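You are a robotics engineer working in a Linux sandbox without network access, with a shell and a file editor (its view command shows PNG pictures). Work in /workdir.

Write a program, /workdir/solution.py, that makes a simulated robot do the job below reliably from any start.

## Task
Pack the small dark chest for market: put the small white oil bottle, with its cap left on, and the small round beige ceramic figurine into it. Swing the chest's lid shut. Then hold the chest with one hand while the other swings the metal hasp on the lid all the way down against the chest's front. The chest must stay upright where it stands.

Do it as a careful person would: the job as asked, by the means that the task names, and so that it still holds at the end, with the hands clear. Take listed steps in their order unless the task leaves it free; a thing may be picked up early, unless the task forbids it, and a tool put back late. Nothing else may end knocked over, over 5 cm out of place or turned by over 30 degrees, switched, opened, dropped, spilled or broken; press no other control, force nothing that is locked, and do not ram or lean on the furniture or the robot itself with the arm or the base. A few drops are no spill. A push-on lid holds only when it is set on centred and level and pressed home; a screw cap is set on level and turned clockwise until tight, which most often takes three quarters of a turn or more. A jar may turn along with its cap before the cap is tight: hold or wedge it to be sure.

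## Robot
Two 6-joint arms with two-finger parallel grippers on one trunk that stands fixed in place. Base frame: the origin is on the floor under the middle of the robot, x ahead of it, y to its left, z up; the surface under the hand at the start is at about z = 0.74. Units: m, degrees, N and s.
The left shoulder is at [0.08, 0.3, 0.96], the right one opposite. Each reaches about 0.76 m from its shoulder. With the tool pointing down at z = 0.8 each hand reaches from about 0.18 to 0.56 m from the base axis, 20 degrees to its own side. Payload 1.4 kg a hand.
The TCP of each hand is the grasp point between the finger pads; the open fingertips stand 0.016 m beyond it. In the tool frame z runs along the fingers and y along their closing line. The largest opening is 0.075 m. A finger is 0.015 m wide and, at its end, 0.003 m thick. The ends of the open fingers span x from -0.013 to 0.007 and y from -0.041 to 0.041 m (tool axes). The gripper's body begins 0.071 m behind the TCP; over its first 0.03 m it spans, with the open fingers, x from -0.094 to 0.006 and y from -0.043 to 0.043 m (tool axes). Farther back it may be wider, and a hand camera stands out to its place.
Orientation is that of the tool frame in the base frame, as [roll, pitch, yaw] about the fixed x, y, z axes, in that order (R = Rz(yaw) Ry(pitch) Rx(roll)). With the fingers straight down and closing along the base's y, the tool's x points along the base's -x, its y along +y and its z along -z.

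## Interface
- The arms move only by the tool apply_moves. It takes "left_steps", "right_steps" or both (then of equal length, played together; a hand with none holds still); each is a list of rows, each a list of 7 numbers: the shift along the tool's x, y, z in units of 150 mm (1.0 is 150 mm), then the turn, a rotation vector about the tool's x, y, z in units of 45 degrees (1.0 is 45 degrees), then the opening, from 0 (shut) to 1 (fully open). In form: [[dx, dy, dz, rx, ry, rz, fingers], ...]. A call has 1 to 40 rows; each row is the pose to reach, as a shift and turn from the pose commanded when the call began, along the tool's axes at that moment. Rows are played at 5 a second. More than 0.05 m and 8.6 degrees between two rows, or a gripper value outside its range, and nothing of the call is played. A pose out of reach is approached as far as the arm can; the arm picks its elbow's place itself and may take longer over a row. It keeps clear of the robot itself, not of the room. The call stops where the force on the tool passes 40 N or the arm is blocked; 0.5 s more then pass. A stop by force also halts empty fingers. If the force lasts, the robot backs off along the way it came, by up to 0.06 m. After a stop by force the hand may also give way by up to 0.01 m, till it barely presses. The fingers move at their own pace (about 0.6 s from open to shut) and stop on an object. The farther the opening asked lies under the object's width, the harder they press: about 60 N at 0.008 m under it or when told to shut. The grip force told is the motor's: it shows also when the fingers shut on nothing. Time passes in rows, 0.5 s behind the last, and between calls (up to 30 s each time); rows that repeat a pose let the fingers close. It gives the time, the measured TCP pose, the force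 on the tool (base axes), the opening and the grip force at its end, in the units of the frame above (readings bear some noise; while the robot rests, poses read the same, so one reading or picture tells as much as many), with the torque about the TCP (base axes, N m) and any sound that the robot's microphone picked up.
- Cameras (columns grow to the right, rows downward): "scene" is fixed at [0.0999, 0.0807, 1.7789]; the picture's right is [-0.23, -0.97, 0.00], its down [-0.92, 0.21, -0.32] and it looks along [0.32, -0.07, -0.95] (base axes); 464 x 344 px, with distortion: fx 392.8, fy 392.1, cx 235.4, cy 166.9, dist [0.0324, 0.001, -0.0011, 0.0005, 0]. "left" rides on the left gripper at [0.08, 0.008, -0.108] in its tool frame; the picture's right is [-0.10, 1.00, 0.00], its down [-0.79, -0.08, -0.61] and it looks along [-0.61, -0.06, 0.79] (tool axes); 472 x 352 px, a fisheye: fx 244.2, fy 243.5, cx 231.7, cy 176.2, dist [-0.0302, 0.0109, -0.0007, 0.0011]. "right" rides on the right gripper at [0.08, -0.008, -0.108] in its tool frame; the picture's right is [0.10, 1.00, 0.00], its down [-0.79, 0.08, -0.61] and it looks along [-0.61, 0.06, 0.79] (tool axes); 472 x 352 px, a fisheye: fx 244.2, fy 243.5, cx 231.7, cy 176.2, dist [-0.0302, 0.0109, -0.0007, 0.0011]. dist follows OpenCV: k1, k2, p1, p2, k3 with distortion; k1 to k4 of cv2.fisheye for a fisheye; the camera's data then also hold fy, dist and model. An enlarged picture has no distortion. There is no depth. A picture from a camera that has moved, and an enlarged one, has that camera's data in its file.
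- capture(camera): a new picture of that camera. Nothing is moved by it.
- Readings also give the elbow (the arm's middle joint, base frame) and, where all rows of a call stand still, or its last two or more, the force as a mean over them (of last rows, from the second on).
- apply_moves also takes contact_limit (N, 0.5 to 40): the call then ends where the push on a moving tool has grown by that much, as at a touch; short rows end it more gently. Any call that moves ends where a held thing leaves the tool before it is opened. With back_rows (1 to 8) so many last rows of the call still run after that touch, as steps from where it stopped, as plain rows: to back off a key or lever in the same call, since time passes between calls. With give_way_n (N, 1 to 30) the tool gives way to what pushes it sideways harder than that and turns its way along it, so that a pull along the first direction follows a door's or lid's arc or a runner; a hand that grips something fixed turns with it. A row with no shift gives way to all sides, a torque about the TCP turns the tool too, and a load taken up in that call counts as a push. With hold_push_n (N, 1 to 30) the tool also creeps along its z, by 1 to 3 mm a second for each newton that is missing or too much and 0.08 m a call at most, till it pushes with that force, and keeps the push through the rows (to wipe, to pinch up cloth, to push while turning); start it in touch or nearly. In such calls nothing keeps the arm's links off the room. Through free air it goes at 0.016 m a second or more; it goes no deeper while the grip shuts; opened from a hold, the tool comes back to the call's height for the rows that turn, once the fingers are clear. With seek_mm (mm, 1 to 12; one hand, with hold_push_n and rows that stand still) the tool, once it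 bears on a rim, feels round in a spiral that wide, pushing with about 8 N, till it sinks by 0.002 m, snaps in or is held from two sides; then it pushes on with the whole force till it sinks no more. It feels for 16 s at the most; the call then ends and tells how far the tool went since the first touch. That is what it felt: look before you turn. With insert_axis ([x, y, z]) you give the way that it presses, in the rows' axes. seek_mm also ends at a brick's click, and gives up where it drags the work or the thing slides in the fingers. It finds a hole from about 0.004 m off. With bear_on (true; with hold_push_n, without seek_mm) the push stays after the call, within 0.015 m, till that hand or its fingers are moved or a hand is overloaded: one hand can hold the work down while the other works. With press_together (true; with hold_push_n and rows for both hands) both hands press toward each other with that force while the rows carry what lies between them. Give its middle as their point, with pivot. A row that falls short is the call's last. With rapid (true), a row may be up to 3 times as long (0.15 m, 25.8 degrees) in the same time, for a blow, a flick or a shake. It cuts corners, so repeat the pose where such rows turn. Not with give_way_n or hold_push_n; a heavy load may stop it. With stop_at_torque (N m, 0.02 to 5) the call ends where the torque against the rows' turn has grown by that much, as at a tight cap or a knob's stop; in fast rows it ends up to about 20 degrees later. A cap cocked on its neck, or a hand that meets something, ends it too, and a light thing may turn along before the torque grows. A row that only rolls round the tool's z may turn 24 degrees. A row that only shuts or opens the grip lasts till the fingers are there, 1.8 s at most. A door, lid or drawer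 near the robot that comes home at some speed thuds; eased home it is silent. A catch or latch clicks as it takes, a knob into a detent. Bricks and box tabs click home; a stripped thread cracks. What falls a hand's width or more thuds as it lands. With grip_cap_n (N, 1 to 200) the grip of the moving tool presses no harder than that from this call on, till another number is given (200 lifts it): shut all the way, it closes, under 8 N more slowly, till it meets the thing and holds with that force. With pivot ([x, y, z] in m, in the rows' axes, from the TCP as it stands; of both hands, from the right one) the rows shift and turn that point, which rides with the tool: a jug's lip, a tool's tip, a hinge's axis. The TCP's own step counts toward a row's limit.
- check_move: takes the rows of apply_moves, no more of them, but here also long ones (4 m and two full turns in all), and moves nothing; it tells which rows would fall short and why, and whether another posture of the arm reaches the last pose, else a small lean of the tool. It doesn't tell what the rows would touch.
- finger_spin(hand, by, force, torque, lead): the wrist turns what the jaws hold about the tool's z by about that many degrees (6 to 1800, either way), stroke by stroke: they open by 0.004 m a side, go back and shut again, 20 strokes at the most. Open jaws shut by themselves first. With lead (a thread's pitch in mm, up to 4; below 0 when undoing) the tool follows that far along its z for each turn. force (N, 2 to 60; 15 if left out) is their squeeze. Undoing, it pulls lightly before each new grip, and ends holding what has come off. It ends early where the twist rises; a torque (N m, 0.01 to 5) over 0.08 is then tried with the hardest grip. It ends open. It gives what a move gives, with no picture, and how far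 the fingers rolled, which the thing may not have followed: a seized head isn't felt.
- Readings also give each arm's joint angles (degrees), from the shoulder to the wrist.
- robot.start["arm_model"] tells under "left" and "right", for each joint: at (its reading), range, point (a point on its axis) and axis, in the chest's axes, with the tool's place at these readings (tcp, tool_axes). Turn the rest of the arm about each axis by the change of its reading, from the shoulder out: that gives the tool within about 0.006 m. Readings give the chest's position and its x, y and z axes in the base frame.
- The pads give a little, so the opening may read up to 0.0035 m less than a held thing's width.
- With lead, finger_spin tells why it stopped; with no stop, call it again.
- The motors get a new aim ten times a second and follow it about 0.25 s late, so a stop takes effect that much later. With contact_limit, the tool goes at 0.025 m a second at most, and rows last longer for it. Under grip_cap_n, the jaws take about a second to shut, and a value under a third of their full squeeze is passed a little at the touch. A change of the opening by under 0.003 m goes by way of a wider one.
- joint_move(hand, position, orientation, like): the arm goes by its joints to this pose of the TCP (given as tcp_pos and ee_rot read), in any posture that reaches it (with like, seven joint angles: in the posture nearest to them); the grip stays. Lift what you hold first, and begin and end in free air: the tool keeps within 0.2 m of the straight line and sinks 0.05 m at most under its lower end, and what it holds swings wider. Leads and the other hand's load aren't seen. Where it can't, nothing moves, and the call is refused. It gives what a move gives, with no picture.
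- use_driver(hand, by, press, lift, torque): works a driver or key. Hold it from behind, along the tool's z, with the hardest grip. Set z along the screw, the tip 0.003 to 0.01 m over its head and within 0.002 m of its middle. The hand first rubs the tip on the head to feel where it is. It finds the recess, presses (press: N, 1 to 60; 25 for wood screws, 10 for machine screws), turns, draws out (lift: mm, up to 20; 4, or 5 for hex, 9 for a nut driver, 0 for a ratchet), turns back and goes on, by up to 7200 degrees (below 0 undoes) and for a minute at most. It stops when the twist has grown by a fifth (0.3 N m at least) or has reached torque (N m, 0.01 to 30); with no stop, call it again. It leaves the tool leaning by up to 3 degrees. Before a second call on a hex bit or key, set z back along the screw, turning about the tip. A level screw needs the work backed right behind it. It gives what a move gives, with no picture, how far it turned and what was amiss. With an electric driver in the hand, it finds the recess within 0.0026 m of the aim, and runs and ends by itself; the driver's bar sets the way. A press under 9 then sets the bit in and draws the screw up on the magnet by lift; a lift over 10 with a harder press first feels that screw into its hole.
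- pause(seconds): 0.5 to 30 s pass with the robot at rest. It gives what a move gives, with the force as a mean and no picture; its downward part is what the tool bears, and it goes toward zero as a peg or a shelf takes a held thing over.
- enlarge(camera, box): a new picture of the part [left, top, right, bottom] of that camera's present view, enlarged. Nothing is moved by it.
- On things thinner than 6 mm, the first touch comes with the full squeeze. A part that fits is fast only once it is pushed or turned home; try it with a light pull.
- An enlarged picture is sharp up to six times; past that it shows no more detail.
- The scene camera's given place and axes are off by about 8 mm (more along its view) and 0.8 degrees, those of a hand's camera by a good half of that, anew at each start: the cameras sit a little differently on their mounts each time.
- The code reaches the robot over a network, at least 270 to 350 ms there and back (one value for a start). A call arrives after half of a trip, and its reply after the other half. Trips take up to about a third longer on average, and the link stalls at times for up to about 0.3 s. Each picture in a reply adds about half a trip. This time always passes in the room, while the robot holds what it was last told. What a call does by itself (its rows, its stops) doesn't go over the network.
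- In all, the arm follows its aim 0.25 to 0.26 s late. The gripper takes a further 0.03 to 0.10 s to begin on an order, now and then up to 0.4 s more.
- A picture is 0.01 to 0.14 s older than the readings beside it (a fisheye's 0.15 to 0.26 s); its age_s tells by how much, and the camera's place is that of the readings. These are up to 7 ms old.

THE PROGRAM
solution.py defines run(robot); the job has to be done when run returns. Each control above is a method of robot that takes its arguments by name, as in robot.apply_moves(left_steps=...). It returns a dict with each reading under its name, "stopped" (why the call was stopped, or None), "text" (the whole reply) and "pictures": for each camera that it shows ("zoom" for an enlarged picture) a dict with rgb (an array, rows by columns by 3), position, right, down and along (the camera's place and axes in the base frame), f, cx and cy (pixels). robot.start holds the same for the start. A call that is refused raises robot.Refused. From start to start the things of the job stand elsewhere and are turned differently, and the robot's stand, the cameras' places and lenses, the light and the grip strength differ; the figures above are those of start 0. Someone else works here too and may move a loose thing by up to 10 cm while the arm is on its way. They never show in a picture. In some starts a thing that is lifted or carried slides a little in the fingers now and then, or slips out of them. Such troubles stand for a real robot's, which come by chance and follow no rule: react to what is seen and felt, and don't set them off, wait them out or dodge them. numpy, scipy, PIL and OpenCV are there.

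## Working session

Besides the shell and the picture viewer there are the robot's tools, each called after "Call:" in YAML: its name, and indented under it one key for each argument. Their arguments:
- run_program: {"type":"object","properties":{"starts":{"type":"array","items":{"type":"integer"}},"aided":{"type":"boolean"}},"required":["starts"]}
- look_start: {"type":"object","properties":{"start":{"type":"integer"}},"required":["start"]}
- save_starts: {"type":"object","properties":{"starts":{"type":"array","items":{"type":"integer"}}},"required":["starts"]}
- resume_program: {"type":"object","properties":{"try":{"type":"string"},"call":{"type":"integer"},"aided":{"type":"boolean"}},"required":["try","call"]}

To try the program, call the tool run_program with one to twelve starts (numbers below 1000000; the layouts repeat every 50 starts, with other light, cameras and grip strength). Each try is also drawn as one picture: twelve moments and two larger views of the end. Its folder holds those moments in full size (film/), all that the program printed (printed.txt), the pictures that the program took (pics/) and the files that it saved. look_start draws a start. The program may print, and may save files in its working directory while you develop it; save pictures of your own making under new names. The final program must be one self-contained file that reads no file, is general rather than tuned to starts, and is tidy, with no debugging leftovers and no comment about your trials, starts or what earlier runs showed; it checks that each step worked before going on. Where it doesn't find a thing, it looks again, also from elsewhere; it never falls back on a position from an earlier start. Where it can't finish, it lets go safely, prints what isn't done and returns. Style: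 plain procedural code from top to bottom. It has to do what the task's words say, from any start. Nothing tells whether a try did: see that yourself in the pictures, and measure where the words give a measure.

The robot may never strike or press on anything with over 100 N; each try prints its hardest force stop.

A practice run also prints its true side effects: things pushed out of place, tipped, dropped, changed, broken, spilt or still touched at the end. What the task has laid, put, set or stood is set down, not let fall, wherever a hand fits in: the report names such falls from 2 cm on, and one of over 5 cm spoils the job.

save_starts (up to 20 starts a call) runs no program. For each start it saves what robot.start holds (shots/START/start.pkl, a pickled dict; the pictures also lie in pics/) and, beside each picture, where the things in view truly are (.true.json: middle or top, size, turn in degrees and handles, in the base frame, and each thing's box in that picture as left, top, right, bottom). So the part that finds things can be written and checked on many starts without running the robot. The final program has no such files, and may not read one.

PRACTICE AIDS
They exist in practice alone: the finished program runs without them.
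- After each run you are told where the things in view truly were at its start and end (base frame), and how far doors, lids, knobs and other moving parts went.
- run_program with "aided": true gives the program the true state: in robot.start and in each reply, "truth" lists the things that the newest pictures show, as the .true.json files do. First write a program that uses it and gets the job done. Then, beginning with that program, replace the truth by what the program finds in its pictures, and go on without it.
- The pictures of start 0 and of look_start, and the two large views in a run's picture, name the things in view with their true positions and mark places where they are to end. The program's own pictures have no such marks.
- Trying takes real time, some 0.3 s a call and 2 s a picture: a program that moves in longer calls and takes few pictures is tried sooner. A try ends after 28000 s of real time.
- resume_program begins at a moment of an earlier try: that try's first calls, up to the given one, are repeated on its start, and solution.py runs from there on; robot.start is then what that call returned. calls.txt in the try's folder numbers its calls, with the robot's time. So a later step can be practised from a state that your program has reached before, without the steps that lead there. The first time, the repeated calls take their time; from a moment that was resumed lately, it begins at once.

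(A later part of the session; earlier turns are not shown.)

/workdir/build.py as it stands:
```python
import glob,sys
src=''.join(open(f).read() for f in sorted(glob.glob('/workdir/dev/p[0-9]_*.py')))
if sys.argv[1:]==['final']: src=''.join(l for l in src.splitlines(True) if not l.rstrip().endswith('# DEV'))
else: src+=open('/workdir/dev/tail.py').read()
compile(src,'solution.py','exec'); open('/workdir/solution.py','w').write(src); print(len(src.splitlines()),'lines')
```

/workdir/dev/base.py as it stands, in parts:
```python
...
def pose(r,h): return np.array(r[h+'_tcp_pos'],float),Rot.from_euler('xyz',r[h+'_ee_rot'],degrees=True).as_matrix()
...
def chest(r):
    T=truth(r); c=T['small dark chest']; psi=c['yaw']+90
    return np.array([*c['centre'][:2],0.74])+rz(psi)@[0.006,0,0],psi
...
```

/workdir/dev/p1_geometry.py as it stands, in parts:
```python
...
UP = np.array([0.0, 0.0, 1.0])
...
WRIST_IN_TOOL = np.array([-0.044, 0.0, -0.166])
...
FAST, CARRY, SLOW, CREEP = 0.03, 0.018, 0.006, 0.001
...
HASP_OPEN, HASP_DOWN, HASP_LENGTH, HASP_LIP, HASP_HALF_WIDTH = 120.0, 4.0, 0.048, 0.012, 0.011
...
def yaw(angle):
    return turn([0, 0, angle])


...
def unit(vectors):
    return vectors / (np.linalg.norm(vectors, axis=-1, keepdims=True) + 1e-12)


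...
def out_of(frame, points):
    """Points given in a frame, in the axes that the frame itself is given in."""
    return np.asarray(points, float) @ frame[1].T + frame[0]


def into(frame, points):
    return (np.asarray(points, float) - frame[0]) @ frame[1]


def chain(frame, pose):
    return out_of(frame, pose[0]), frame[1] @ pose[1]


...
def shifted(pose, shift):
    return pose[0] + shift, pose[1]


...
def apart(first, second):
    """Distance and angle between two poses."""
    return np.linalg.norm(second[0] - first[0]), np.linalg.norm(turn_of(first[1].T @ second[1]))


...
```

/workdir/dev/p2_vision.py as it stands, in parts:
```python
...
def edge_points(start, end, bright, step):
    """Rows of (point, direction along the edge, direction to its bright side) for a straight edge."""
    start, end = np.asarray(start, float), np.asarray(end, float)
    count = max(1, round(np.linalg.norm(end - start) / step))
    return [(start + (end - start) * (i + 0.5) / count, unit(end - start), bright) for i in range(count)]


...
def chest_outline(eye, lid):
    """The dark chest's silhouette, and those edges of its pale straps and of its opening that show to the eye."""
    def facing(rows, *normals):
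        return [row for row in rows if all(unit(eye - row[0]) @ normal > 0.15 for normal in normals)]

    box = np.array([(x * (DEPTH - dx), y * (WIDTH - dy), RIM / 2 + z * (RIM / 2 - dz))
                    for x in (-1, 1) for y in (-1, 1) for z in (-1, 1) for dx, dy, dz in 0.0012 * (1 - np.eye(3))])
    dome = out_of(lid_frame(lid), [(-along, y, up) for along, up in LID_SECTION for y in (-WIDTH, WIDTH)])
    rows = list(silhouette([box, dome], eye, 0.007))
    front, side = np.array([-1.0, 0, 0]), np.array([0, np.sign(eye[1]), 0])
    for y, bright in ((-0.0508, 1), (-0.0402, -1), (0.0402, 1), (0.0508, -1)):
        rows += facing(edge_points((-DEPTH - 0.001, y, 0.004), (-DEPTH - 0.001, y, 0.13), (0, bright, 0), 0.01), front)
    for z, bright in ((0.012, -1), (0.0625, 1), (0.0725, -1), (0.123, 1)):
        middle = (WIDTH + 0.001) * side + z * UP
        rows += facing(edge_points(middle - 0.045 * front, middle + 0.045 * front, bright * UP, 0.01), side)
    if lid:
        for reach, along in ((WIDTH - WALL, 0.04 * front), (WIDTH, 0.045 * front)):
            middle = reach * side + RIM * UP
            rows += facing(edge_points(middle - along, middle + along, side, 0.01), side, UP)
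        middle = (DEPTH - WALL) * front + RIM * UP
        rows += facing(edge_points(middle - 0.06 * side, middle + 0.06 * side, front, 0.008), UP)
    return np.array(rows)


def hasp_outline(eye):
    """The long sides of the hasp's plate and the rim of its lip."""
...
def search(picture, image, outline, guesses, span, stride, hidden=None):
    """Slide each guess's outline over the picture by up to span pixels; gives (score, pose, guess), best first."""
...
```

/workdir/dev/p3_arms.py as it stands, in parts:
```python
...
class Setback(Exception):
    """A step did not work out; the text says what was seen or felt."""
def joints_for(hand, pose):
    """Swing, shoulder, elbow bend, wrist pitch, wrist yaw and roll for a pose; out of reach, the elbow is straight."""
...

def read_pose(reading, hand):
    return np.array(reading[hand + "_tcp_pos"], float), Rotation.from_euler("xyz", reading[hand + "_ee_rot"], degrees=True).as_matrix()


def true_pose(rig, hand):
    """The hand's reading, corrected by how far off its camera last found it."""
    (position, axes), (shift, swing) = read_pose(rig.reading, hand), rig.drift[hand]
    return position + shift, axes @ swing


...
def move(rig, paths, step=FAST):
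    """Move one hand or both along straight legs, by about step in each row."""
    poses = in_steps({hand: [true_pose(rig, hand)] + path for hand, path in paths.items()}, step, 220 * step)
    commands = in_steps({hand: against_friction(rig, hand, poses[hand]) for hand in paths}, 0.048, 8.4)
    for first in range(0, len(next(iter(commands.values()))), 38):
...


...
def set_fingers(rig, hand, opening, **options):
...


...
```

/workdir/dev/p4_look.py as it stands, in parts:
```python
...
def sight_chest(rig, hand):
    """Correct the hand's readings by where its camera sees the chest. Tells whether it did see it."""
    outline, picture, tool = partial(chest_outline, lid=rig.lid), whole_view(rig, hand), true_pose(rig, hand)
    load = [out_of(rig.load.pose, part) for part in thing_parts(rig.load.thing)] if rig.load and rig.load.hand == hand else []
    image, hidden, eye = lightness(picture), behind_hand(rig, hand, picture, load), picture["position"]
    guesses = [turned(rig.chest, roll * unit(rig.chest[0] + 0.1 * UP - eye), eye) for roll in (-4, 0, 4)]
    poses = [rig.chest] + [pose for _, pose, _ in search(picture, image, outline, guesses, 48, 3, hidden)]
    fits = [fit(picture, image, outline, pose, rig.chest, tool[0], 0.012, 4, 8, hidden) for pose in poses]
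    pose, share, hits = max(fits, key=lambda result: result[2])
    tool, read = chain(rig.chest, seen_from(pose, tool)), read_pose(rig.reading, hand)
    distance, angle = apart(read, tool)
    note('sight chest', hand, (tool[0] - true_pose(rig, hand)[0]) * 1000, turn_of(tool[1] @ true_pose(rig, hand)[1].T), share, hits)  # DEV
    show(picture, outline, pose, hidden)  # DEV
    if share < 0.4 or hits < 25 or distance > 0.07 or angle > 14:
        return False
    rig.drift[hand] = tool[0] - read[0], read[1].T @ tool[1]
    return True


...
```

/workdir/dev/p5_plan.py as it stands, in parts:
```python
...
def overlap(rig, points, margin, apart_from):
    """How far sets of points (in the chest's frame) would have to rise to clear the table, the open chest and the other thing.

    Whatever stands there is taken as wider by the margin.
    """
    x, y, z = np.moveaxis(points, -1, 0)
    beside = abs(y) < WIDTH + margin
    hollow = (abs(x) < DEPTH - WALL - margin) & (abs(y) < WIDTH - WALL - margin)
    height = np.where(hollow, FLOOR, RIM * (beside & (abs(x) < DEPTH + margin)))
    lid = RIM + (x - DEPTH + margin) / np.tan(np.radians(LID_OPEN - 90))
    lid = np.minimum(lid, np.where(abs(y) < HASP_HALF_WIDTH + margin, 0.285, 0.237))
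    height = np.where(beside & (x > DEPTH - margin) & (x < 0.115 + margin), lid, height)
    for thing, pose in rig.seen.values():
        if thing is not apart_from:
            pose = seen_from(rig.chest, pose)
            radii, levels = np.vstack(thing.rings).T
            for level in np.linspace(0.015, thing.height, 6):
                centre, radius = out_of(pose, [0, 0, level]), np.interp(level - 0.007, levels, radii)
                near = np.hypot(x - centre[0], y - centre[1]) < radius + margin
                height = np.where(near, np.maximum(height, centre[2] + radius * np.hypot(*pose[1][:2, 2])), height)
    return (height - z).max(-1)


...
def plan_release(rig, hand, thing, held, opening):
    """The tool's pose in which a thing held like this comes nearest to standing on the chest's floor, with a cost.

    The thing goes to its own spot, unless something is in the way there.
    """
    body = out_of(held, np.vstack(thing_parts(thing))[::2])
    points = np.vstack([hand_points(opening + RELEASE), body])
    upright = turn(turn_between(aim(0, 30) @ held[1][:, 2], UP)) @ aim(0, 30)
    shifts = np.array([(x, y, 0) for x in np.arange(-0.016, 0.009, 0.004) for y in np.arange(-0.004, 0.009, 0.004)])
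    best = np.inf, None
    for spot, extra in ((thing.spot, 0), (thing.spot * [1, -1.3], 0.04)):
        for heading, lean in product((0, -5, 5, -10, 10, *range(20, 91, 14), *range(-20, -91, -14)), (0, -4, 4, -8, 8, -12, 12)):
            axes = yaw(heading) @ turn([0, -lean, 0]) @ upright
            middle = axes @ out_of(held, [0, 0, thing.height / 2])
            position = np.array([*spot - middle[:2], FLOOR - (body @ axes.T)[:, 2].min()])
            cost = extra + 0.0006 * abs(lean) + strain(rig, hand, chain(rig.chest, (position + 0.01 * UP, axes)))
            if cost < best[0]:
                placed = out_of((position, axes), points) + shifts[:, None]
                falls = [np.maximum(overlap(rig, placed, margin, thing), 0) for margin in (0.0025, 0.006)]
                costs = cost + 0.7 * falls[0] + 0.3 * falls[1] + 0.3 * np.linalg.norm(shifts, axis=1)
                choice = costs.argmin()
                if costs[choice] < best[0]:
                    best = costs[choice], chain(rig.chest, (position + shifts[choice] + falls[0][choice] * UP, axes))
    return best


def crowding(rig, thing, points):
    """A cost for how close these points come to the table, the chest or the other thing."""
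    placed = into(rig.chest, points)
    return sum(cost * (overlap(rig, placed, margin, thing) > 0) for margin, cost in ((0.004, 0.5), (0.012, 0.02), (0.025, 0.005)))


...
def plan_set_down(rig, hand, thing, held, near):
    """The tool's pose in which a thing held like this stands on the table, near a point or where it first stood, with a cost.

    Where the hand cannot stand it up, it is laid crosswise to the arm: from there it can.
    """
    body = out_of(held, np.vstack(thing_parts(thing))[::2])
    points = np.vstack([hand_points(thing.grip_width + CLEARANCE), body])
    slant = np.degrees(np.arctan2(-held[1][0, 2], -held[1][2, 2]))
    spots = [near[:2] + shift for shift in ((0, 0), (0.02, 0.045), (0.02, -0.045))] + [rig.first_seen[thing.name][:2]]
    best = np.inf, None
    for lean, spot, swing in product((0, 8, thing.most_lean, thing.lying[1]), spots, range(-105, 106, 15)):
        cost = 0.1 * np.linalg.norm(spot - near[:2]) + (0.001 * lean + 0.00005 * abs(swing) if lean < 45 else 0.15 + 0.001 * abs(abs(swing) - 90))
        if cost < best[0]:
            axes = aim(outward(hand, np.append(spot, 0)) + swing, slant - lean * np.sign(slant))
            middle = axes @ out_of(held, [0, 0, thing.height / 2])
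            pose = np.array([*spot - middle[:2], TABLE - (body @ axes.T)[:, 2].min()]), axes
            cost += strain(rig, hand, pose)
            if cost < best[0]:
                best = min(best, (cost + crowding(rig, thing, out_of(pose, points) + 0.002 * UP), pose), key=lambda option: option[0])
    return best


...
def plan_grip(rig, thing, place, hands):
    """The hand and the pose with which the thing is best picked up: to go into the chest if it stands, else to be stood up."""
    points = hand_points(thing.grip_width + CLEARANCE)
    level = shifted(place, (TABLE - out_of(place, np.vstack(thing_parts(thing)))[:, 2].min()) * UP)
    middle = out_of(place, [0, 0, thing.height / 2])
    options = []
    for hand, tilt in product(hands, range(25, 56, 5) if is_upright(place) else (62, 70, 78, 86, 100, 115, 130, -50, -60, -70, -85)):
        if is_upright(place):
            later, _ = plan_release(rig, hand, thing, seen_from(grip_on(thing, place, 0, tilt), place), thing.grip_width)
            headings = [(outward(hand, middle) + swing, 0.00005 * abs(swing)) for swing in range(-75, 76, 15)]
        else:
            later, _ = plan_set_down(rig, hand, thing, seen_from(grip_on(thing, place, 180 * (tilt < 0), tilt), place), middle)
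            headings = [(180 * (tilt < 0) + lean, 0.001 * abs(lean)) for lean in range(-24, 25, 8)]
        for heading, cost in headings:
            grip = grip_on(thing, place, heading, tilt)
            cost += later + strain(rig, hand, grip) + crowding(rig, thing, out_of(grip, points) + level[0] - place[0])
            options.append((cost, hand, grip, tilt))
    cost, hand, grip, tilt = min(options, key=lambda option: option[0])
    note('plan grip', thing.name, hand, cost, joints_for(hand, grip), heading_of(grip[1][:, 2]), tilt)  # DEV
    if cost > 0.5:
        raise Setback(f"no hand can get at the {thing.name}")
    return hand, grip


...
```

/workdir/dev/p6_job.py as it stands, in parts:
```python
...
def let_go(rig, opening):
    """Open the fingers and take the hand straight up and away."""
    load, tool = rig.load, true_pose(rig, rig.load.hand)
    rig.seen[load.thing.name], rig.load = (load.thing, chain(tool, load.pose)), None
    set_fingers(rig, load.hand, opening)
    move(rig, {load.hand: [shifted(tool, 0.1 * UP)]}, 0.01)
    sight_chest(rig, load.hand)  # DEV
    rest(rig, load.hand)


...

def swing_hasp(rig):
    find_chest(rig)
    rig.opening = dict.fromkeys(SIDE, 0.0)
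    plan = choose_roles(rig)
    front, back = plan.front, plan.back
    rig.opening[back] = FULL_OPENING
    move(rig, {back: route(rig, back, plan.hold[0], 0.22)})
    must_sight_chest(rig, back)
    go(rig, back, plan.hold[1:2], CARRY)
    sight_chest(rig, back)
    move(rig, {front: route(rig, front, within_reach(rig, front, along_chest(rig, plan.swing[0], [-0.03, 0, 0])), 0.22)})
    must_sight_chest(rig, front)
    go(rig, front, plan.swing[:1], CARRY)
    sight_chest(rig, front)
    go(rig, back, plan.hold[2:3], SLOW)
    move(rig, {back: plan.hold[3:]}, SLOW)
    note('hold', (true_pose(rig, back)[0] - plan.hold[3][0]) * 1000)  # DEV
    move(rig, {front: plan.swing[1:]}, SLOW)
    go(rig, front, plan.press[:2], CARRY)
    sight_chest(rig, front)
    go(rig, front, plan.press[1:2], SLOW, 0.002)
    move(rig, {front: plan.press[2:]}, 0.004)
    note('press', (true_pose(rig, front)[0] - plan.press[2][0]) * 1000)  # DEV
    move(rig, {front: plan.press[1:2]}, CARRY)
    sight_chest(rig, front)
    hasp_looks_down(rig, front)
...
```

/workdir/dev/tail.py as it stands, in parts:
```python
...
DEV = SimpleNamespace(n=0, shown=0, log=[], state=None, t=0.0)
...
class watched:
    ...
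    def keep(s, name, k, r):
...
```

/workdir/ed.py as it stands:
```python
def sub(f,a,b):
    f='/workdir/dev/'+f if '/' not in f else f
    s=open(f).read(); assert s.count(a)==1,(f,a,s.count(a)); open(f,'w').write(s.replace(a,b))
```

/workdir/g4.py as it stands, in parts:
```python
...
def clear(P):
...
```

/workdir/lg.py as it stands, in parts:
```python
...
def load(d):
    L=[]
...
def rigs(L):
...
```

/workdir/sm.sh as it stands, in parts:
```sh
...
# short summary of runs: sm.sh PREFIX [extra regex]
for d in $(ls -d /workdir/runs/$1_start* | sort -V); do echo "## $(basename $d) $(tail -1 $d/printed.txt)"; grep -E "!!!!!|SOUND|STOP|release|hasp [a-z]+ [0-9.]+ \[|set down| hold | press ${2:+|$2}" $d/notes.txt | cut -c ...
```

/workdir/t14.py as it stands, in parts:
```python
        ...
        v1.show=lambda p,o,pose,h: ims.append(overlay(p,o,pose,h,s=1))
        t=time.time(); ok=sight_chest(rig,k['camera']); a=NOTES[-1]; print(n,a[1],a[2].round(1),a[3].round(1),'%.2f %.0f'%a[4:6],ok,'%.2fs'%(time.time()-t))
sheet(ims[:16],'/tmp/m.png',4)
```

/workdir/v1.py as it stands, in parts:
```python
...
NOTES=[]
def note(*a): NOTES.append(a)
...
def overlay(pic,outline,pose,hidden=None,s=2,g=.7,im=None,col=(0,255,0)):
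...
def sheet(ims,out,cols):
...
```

View /tmp/m.png

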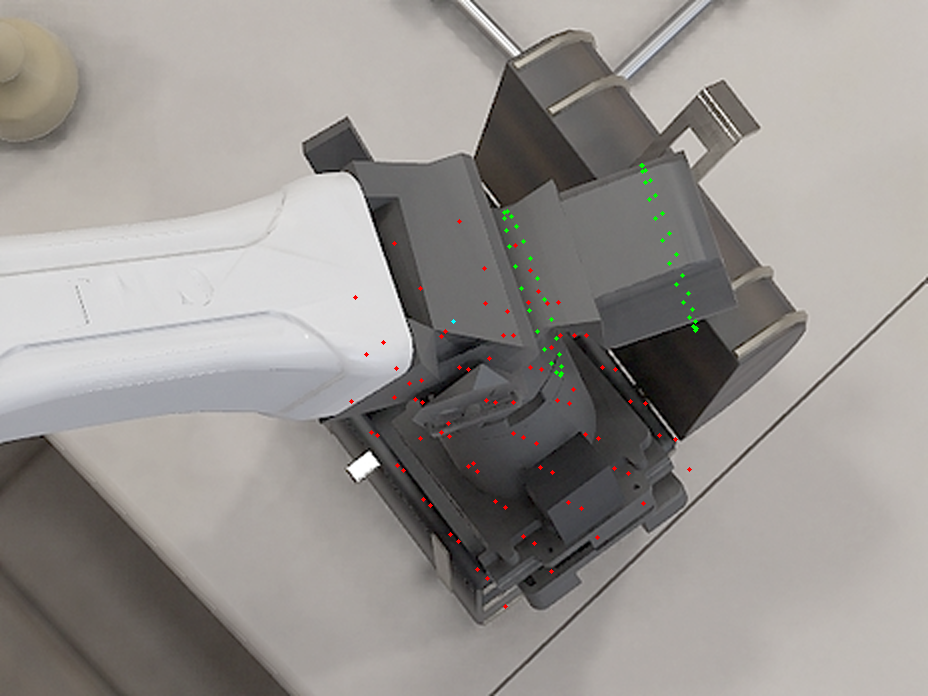

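```bash
cd /workdir; python3 - <<'E'
from ed import sub
sub('p3_arms.py','''def read_pose(''','''def wrist_points(hand, pose):
    """Points on the motor that stands out from the wrist when the tool is at this pose."""
    motor = [(-out, 0.032 * np.cos(a), 0.032 * np.sin(a)) for out in np.linspace(0.035, 0.095, 5) for a in np.radians(range(0, 360, 20))]
    return out_of(pose, WRIST_IN_TOOL + motor @ yaw(joints_for(hand, pose)[5]))


def read_pose(''')
sub('p5_plan.py','''    lid = np.minimum(lid, np.where(abs(y) < HASP_HALF_WIDTH + margin, 0.285, 0.237))
''','''    hasp = np.interp(x + margin, [0.077, 0.105], [0.249, 0.278])
    lid = np.minimum(lid, np.where(abs(y) < HASP_HALF_WIDTH + margin, hasp, 0.24))
''')
sub('p5_plan.py','''                placed = out_of((position, axes), points) + shifts[:, None]
''','''                wrist = into(rig.chest, wrist_points(hand, chain(rig.chest, (position, axes))))
                placed = np.vstack([out_of((position, axes), points), wrist]) + shifts[:, None]
''')
sub('p5_plan.py','''def crowding(rig, thing, points):
    """A cost for how close these points come to the table, the chest or the other thing."""
    placed = into(rig.chest, points)
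''','''def crowding(rig, hand, pose, points, thing):
    """A cost for how close the wrist and these points of the tool come to the table, the chest or the other thing."""
    placed = into(rig.chest, np.vstack([out_of(pose, points), wrist_points(hand, pose)]))
''')
sub('p5_plan.py','crowding(rig, thing, out_of(pose, points) + 0.002 * UP)','crowding(rig, hand, shifted(pose, 0.002 * UP), points, thing)')
sub('p5_plan.py','crowding(rig, thing, out_of(grip, points) + level[0] - place[0])','crowding(rig, hand, shifted(grip, level[0] - place[0]), points, thing)')
sub('p2_vision.py','''        rows += facing(edge_points(middle - 0.06 * side, middle + 0.06 * side, front, 0.008), UP)
    return np.array(rows)
''','''        rows += facing(edge_points(middle - 0.06 * side, middle + 0.06 * side, front, 0.008), UP)
    rows = np.array(rows)
    cells = np.round(unit(rows[:, 0] - eye) * np.linalg.norm(eye - 0.1 * UP) / 0.004)
    return rows[np.unique(cells, axis=0, return_index=True)[1]]
''')
sub('p4_look.py','''    pose, share, hits = max(fits, key=lambda result: result[2])
    tool, read''','''    pose, share, hits = max(fits, key=lambda result: result[2])
    note('fits', [(f[1], f[2], apart(f[0], rig.chest)[1]) for f in fits])  # DEV
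    tool, read''')
E
cat > t23.py <<'E'
"re-run all chest sightings of logs; print the doubtful ones"
from lg import *
import v1
class Fake:
    def __init__(s,r,start): s.r=r; s.start=start
    def capture(s,**k): return s.r
    enlarge=capture
ims=[]
for d in sorted(glob.glob(sys.argv[1])):
    L=load(d); old={int(l.split()[0]):l.split()[-2:] for l in open(d+'/notes.txt') if 'sight chest' in l}
    for n,name,k,r,rig in rigs(L):
        if n in old:
            rig.robot=Fake(r,L[0][3]); rig.drift=dict(rig.drift); keep=[]
            v1.show=lambda p,o,pose,h: keep.append(overlay(p,o,pose,h,s=1))
            ok=sight_chest(rig,k['camera']); a=[x for x in NOTES if x[0]=='sight chest'][-1]; F=[x for x in NOTES if x[0]=='fits'][-1][1]; NOTES.clear()
            if a[4]<.6 and (np.linalg.norm(a[2])>6 or np.linalg.norm(a[3])>2.5) or not ok and rig.load is None:
                print(d[5:],n,a[1][0],'L' if rig.load else '-',a[2].round().astype(int),a[3].round().astype(int),'%.2f %.0f'%a[4:6],ok,old[n],' '.join('%.2f/%.0f/%.0f'%f for f in F))
                cv2.putText(keep[0],'%s %d'%(d[-7:],n),(4,20),0,.7,(255,255,0),2); ims.append(keep[0])
sheet(ims[:12],'/tmp/m.png',4)
E
python3 t23.py 'runs/018*'
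```

```text
018_start7 25 r L [3 0 3] [-3  1  0] 0.58 90 True ['0.597', '104'] 0.55/87/3 0.56/89/3 0.58/89/3 0.58/90/3
018_start8 41 l L [ 5 -1 -1] [0 3 0] 0.57 24 False ['0.5', '24.5'] 0.49/22/2 0.57/24/3 0.47/19/5 0.59/23/2
018_start8 59 l - [-5 -1 -1] [3 3 1] 0.64 18 False ['0.621', '18'] 0.61/17/3 0.57/16/3 0.64/18/4 0.61/17/3
018_start8 84 l L [-3  0 -2] [ 0 -2 -1] 0.50 54 True ['0.481', '56.3'] 0.50/54/3 0.47/49/3 0.48/51/3 0.39/41/1
018_start8 89 l L [-3 -1 -1] [ 0 -4  0] 0.48 48 True ['0.553', '58.1'] 0.48/45/3 0.44/42/4 0.48/48/4 0.33/31/2
018_start8 119 l - [ 2 -5 -1] [3 1 1] 0.58 31 True ['0.476', '37.1'] 0.58/31/3 0.43/23/2 0.52/29/4 0.43/26/4
```

View /tmp/m.png

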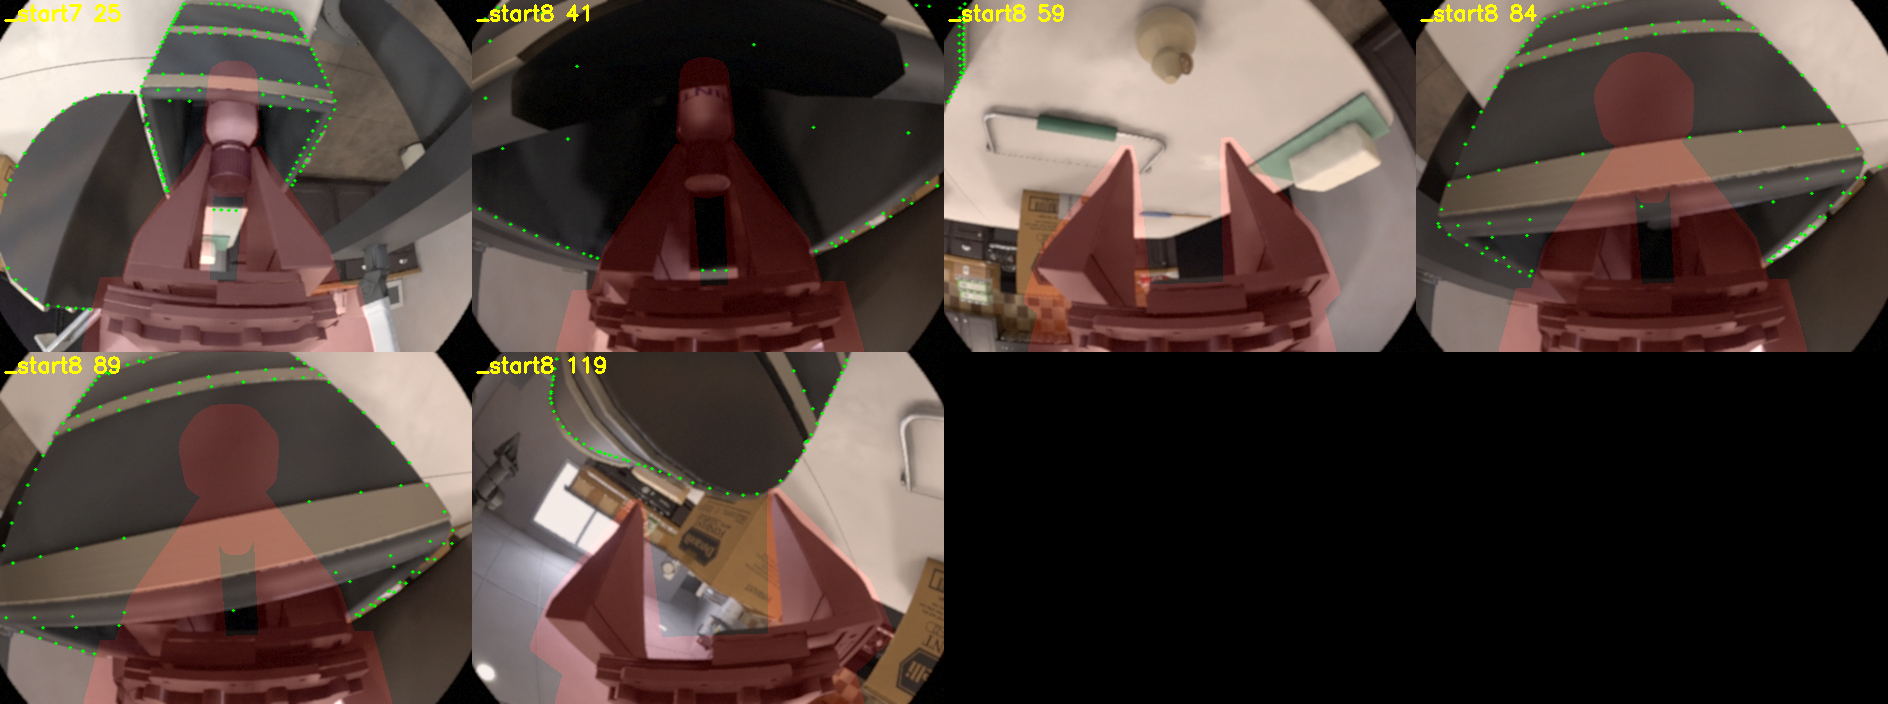

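```bash
cd /workdir; python3 - <<'E'
from ed import sub
sub('p4_look.py','''    pose, share, hits = max(fits, key=lambda result: result[2])
    note('fits\'''','''    pose, share, hits = max(fits, key=lambda result: result[1] * result[2])
    note('fits\'''')
sub('p4_look.py','''    if share < 0.4 or hits < 25 or distance > 0.07 or angle > 14:''','''    if share < 0.4 + np.dot(apart(true_pose(rig, hand), tool), (2, 0.012)) or hits < 22 or distance > 0.07 or angle > 14:''')
sub('p4_look.py','''    note('fits', [(f[1], f[2], apart(f[0], rig.chest)[1]) for f in fits])  # DEV
''','')
sub('p6_job.py','''    move(rig, {back: plan.hold[3:]}, SLOW)
    note('hold', (true_pose(rig, back)[0] - plan.hold[3][0]) * 1000)  # DEV
''','''    bear_on_chest(rig, back, plan.hold[3])
''')
sub('p6_job.py','''def swing_hasp(rig):''','''def bear_on_chest(rig, hand, pose):
    """Lower the hand towards a pose inside the lid, and on until the chest is felt to keep it from there."""
    for depth in (0.0, 0.008, 0.016, 0.024):
        move(rig, {hand: [shifted(pose, -depth * UP)]}, SLOW)
        note('hold', (true_pose(rig, hand)[0] - pose[0] + depth * UP) * 1000, np.array(rig.reading[hand + "_wrist_force"]))  # DEV
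        if true_pose(rig, hand)[0][2] - pose[0][2] + depth > 0.01:
            return
    raise Setback(f"the {hand} hand does not come to bear on the chest")


def swing_hasp(rig):''')
E
sed -i "s/; F=\[x for x in NOTES if x\[0\]=='fits'\]\[-1\]\[1\]//; s/,' '.join('%.2f\/%.0f\/%.0f'%f for f in F))/)/" t23.py
grep -a -B7 -A1 thud runs/018_start7/notes.txt runs/018_start10/notes.txt | cut -d- -f2- | cut -c1-140 | sed 's/bottle.*lid/lid/'; python3 lg.py runs/018_start7 102 104 1; python3 lg.py runs/018_start9 101 103;  python3 lg.py runs/018_start10 123 125; python3 t13.py 0 1 2 3 6 8 10 15 20 25 26 29 33 36 37
```

```text
95 t224 sight chest right [1.7 -2.7 -0.4] [-3.2 -0.3 -0.2] 0.709 61.7
96 t227 go right [0.0 -0.8 -3.9] 0.399 0
98 t234 sight chest left [-5.9 5.8 3.8] [0.2 -1.9 -2.2] 0.855 194
99 t237 go left [0.7 -2.6 0.5] 0.202 0
100 t243       TRUTH lid 46.1
101 t245       TRUTH lid 46.2
102 t250       TRUTH lid 8.9
runs/018_start7/notes.txt:103 t258 SOUND heard: thud
103 t258       TRUTH chest [449.0 -51.0 740.0] yaw 0.0 tilt 0 lid -0.0
-
112 t270 sight chest left [9.2 -7.0 -7.7] [-3.9 3.6 0.2] 0.634 60.9
114 t273 sight chest left [1.178 1.608 -1.296] [0.038 -1.049 -1.427] 0.656 51.8
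117 t278 go left [-0.7 -1.4 2.4] 0.186 2
119 t285 sight chest right [-4.0 -1.1 -1.0] [1.235 -1.470 0.881] 0.86 191
120 t288 go right [0.5 0.1 2.1] 0.119 0
121 t295       TRUTH lid 44.8
123 t302       TRUTH lid 8.8
runs/018_start10/notes.txt:124 t310 SOUND heard: thud
124 t310       TRUTH chest [511.9 47.1 740.0] yaw 11.0 tilt 0 lid -0.0
102 left 22 t 250.1 [-100.    -4.1  178.1]  -56/ 69 F [0.2, 0.9, 2.0] o 0.0001 [-37.  20. 125. -32. -19. -88.]
      [-49.1  -4.8 250.4]  -56/ 71
      [-52.8  -4.7 248.7]  -55/ 71
      [-56.4  -4.6 247. ]  -55/ 71
      [-59.5  -4.6 244.3]  -55/ 71
      [-62.5  -4.6 241.6]  -55/ 71
      [-65.5  -4.6 238.9]  -55/ 71
      [-68.3  -4.6 235. ]  -55/ 71
      [-71.1  -4.6 230.7]  -55/ 71
      [-73.9  -4.6 226. ]  -55/ 70
      [-76.5  -4.5 218.9]  -55/ 70
      [-79.1  -4.5 212.9]  -56/ 70
      [-81.7  -4.4 209.8]  -56/ 70
      [-84.   -4.4 206.4]  -56/ 70
      [-86.3  -4.3 203. ]  -56/ 70
      [-88.5  -4.3 199.7]  -56/ 70
      [-90.5  -4.2 196.2]  -56/ 70
      [-92.5  -4.2 192.6]  -56/ 70
      [-94.5  -4.1 189.1]  -56/ 70
      [-96.2  -4.1 185.4]  -56/ 70
      [-97.8  -4.  181.7]  -56/ 70
      [-99.5  -4.  178. ]  -56/ 70
      [-99.5  -4.  178. ]  -56/ 70
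103 left 35 t 258.0 [-107.    -4.6  146.7]  -56/ 70 F [0.7, -0.1, 3.0] o 0.0001 [-38.  27. 128. -42. -18. -89.]
      [-101.3   -3.5  173.1]  -56/ 69
      [-101.6   -3.6  172.2]  -56/ 69
      [-101.9   -3.7  171.3]  -56/ 69
      [-102.2   -3.8  170.4]  -56/ 69
      [-102.5   -3.9  169.5]  -56/ 69
      [-102.8   -4.   168.6]  -56/ 70
      [-103.1   -4.1  167.7]  -56/ 70
      [-103.4   -4.2  166.9]  -56/ 70
      [-103.6   -4.2  165.9]  -56/ 70
      [-103.9   -4.2  165. ]  -56/ 70
      [-104.1   -4.2  164.1]  -56/ 70
      [-104.3   -4.2  163.2]  -56/ 70
      [-104.5   -4.2  162.3]  -56/ 70
      [-104.8   -4.2  161.4]  -56/ 70
      [-105.    -4.2  160.5]  -56/ 70
      [-105.2   -4.2  159.6]  -56/ 70
      [-105.4   -4.2  158.7]  -56/ 70
      [-105.7   -4.2  157.8]  -56/ 70
      [-105.9   -4.1  156.9]  -56/ 70
      [-106.1   -4.1  156. ]  -56/ 70
      [-106.3   -4.1  155.1]  -56/ 70
      [-106.5   -4.1  154.1]  -56/ 70
      [-106.6   -4.1  153.2]  -56/ 70
      [-106.8   -4.1  152.3]  -56/ 70
      [-106.9   -4.1  151.4]  -56/ 70
      [-107.1   -4.1  150.4]  -56/ 70
      [-107.2   -4.1  149.5]  -56/ 70
      [-107.4   -4.1  148.6]  -56/ 70
      [-107.5   -4.1  147.7]  -56/ 70
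      [-107.6   -4.1  146.8]  -56/ 70
      [-107.8   -4.   145.8]  -56/ 70
      [-107.9   -4.   144.9]  -56/ 70
      [-108.1   -4.   144. ]  -56/ 70
      [-108.2   -4.   143.1]  -56/ 70
      [-108.2   -4.   143.1]  -56/ 70
104 left 6 t 260.0 [-109.5   55.8  132. ]  -56/ 69 F [1.1, -0.9, -3.5] o 0.0001 [-29.  27. 136. -48. -27. -84.]
      [-107.    -5.2  133.1]  -56/ 70
      [-108.5   11.3  137.3]  -56/ 70
      [-108.6   26.3  137.3]  -56/ 70
      [-108.6   41.3  137.2]  -56/ 70
      [-108.7   56.2  137.1]  -56/ 70
      [-108.7   56.2  137.1]  -56/ 70
101 left 22 t 251.3 [-99.5  -6.4 178.9]  -48/ 69 F [-0.4, 0.8, 2.6] o 0.0 [-25.  18. 127. -30. -32. -79.]
102 left 36 t 259.4 [-105.8   -7.5  147.5]  -48/ 70 F [0.7, 0.4, 2.3] o 0.0 [-25.  25. 130. -41. -32. -78.]
103 left 6 t 261.5 [-108.    52.2  133.5]  -48/ 70 F [1.6, -2.0, -2.8] o 0.0 [-14.  27. 132. -41. -42. -73.]
123 right 21 t 301.6 [-98.    5.9 179.8]   48/ 69 F [0.5, -1.2, 2.6] o 0.0001 [ 29.  26. 114. -26.  29.  80.]
124 right 37 t 309.9 [-104.8    8.   148.6]   48/ 70 F [0.0, -0.9, 1.1] o 0.0001 [ 29.  32. 116. -36.  29.  81.]
125 right 6 t 312.0 [-108.4  -53.4  131.4]   48/ 69 F [1.9, 1.2, -2.5] o 0.0001 [ 20.  33. 120. -36.  38.  75.]
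 0 [0.43 0.1 ] | r  35/25 c0.010 b96 put  90/21 at [  0 -34   0] b47 | l -44/40 c0.027 b129 put   5/36 at [ 7 20 15] b104 | l 0.075 0.063  65/70  70/80 -56/70 -35/50 -65/55 25s
 1 [0.43 0.13] | l -23/35 c0.013 b65 put -76/43 at [ 13 -41   3] b98 | l   6/30 c0.017 b98 put   0/30 at [ 2 16 10] b105 | r 0.070 0.077 -65/70 -70/70  48/70  55/50  65/55 24s
 2 [ 0.41 -0.05] | l -59/35 c0.009 b39 put -90/35 at [  0 -39  -1] b64 | l -22/30 c0.016 b98 put   0/30 at [ 2 12 10] b72 | l 0.094 0.084  65/70  70/80 -64/70 -55/50 -65/55 24s
 3 [0.42 0.01] | r  68/30 c0.013 b116 put  90/26 at [  0 -34   2] b79 | r  65/40 c0.024 b55 put   5/36 at [ 7 20 15] b76 | l 0.101 0.064  65/70  70/80 -56/70 -45/50 -55/55 24s
 6 [0.44 0.03] | r  75/40 c0.015 b121 put  90/28 at [  0 -40   2] b81 | l  24/40 c0.037 b57 put   5/36 at [ 7 20 15] b94 | l 0.138 0.024  65/70  70/70 -48/70 -35/50 -35/55 25s
 8 [0.41 0.14] | r  48/25 c0.011 b93 put  90/21 at [  0 -34   0] b39 | l  54/40 c0.027 b132 put   5/36 at [ 7 20 15] b114 | l 0.091 0.079  65/70  70/80 -64/70 -55/50 -65/55 23s
10 [0.51 0.05] | r  60/45 c0.017 b90 put -20/45 at [ 20 -31   9] b55 | r  44/40 c0.017 b57 put  -0/36 at [ 7 16 13] b47 | r 0.010 0.031 -65/70 -70/80  48/77  35/50  35/55 21s
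15 [0.42 0.16] | l -44/35 c0.013 b100 put -76/43 at [ 13 -41   3] b102 | l  19/30 c0.018 b125 put   0/30 at [ 2 16 10] b110 | r 0.071 0.085 -65/70 -70/60  48/70  55/50  65/55 22s
20 [0.52 0.16] | l -40/35 c0.013 b67 put -76/43 at [ 13 -41   3] b69 | l   9/30 c0.017 b120 put   0/30 at [ 2 16 10] b82 | l 0.022 0.018  65/80  70/80 -48/70 -35/50 -35/55 22s
25 [0.47 0.2 ] | l -32/45 c0.015 b108 put -20/45 at [ 20 -31   9] b110 | l  12/30 c0.017 b101 put   0/30 at [ 2 16 10] b100 | l 0.039 0.030  65/70  70/80 -48/70 -35/50 -35/55 25s
26 [0.41 0.1 ] | l -49/25 c0.008 b40 put -90/25 at [  0 -35  -1] b85 | l   5/40 c0.017 b115 put   0/32 at [-3 16 12] b107 | r 0.078 0.101 -65/70 -70/70  48/70  55/50  65/55 28s
29 [0.47 0.18] | l -38/35 c0.013 b94 put -76/43 at [ 13 -41   4] b88 | l  18/30 c0.017 b92 put   0/30 at [ 2 16 10] b99 | r 0.033 0.037 -65/70 -70/70  48/77  35/50  35/55 37s
33 [0.61 0.05] | l -24/50 c0.021 b37 put -20/46 at [ 13 -30  13] b45 | l  -3/50 c0.020 b113 put   0/38 at [ 2 16 12] b37 | r 0.032 0.039 -45/80 -60/80  48/77  35/50  35/55 16s
36 [0.39 0.13] | l -59/25 c0.007 b72 put -90/25 at [  0 -31  -1] b97 | l -86/40 c0.022 b86 put   0/32 at [-3 16 12] b115 | r 0.074 2.436 -65/70 -70/70  48/70  55/50  65/55 25s
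37 [0.58 0.  ] | r  15/45 c0.016 b99 put -20/45 at [ 20 -31   9] b35 | l  -4/40 c0.018 b106 put   0/36 at [ 7 16 13] b36 | r 0.018 0.018 -65/80 -70/80  48/77  35/50  35/55 15s
```

```bash
cd /workdir; python3 build.py; cp solution.py /tmp/sol.bak; python3 - <<'E'
from lg import *
L=load('runs/018_start7')
for n,name,k,r,rig in rigs(L):
    if n==103: rows=k['left_steps']
open('solution.py','w').write('''
import numpy as np
from scipy.spatial.transform import Rotation as R
ROWS=%r
def run(robot):
    P=(np.zeros(3),np.eye(3)); out=[]
    for i in range(0,len(ROWS)-2,3):
        part=ROWS[i:i+3]; new=[]
        for row in part:
            Q=(np.array(row[:3]),R.from_rotvec(np.array(row[3:6])*45,degrees=True).as_matrix())
            new.append([*(P[1].T@(Q[0]-P[0])),*(R.from_matrix(P[1].T@Q[1]).as_rotvec(degrees=True)/45),0.0])
        P=Q
        r=robot.apply_moves(left_steps=np.array(new).tolist())
        T={t['name']:t for t in r['truth']}
        out.append('%%.1f:%%s%%s'%%(r['left_tcp_pos'][2]*1000-740,T.get('chest lid',{}).get('now'),' THUD'*('thud' in r['text'])))
    print(' '.join(out))
'''%rows)
E
```

```text
1261 lines
```

Call:
resume_program:
  try: "018_start7"
  call: 102
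  aided: true

```text
start 7: the program ran to its end; ended at 262 s after 11 calls; force stops 0; side effects: none; picture: runs/020_start7/film.png
truly, at the start (base frame, m): cream hen figurine middle [0.448, 0.166, 0.777], turned -45.0 degrees; small dark chest middle [0.442, -0.05, 0.807], turned -90.0 degrees; small oil bottle middle [0.408, -0.22, 0.781], turned -90.0 degrees; chest lid middle [0.526, -0.05, 0.922], turned to 100.0 degrees (shut 0.0, open 100.0); chest hasp middle [0.548, -0.05, 1.0], turned to 120.0 degrees (shut 0.0, open 120.0); lid middle [0.408, -0.22, 0.818], turned -90.0 degrees; marker pen middle [0.606, -0.32, 0.749], turned -82.0 degrees; wire bow middle [0.698, 0.25, 0.75], turned -90.0 degrees; front end fondant slice middle [0.46, 0.685, 0.784], turned -90.0 degrees; second fondant slice middle [0.5, 0.685, 0.784], turned -90.0 degrees; third fondant slice middle [0.54, 0.685, 0.784], turned -90.0 degrees; green plastic board middle [0.54, 0.685, 0.746], turned -90.0 degrees; rear end fondant slice middle [0.58, 0.685, 0.784], turned -90.0 degrees
truly, at the end (base frame, m): cream hen figurine middle [0.453, -0.03, 0.784], turned -21.0 degrees; small dark chest middle [0.443, -0.051, 0.807], turned -89.0 degrees; small oil bottle middle [0.45, -0.079, 0.788], turned -13.0 degrees; chest lid middle [0.449, -0.051, 0.896], turned to -0.0 degrees (shut 0.0, open 100.0); chest hasp middle [0.367, -0.052, 0.903], turned to 120.0 degrees (shut 0.0, open 120.0); lid middle [0.45, -0.079, 0.825], turned -13.0 degrees; marker pen middle [0.606, -0.32, 0.749], turned -82.0 degrees; opened carton front flap middle [0.938, -0.333, 0.985], turned to -0.0 degrees (shut 0.0, open 150.0)
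truly, parts that move: chest lid turns from 0 (shut) to 100 (open) degrees: 100 at the start, -0 to 100 on the way, -0 at the end; chest hasp turns from 0 (shut) to 120 (open) degrees: 120 at the start, 120 to 120 on the way, 120 at the end; opened carton front flap turns from 0 (shut) to 150 (open) degrees: -0 at the start, -0 to -0 on the way, -0 at the end; opened carton left flap turns from 0 (shut) to 150 (open) degrees: -0 at the start, -0 to -0 on the way, -0 at the end
163.5:5.4 159.1:3.6 157.7:2.9 154.0:1.2 152.0:0.3 THUD 151.3:-0.0 149.7:-0.0 147.7:-0.0 144.8:-0.0 140.6:-0.0 138.6:-0.0
```

```bash
cd /workdir; python3 build.py; cat > sm.py <<'E'
"short summary of runs: python3 sm.py PREFIX"
import sys,glob,re
for d in sorted(glob.glob('/workdir/runs/%s_start*'%sys.argv[1]),key=lambda d:int(d.split('start')[-1])):
    N=open(d+'/notes.txt',errors='ignore').read().splitlines(); out=[]; tilt=0; chest=[]; z={}; 
    for l in N:
        w=l.split(); n=w[0]
        if 'TRUTH' in l:
            m=re.search(r'chest \[(\S+) (\S+) \S+\] yaw (\S+) tilt (\d+)',l)
            if m:
                chest.append((float(m[1]),float(m[2]),float(m[3])))
                if int(m[4])>tilt: tilt=int(m[4]); out.append('TILT%d@%s'%(tilt,n))
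            for k in('bottle','fig'):
                m=re.search(k+r' \[(\S+) (\S+) (\S+)\] tilt (\d+)',l)
                if m: z[k]=(float(m[3]),int(m[4]))
        elif '!!!!!' in l: out.append('\n   !%s %s\n  '%(n,l.split('!!!!!')[1][:150]))
        elif 'SOUND' in l: out.append('%s@%s'%('thud' if 'thud' in l else l[l.find('(row'):][:90],n))
        elif w[2]=='release': out.append('rel'+''.join(l.split('release')[1].replace('.0','')))
        elif w[2]=='letgo': k='bottle' if w[3]=='bottle' else 'fig'; out.append('z%.0f/t%d'%(z[k][0]-(48 if k=='bottle' else 44),z[k][1]) if k in z else '')
        elif w[2]=='hold': out.append('hold'+l.split('hold')[1].split(']')[0]+']')
        elif w[2]=='hasp': out.append('h'+w[4])
        elif w[2]=='set': out.append('\n   setdown@'+n+l.split('down')[1][:80]+'\n  ')
    mv=max((abs(c[0]-chest[0][0])+abs(c[1]-chest[0][1]) for c in chest),default=0)
    print(d.split('/')[-1],open(d+'/printed.txt').read().splitlines()[-1][:40],'moved%.0f'%mv,*out)
E
python3 - <<'E'
from ed import sub
sub('p6_job.py','''    set_fingers(rig, load.hand, opening)
''','''    note('letgo', load.thing.name)  # DEV
    set_fingers(rig, load.hand, opening)
''')
E
python3 build.py
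```

```text
1261 lines
1262 lines
```

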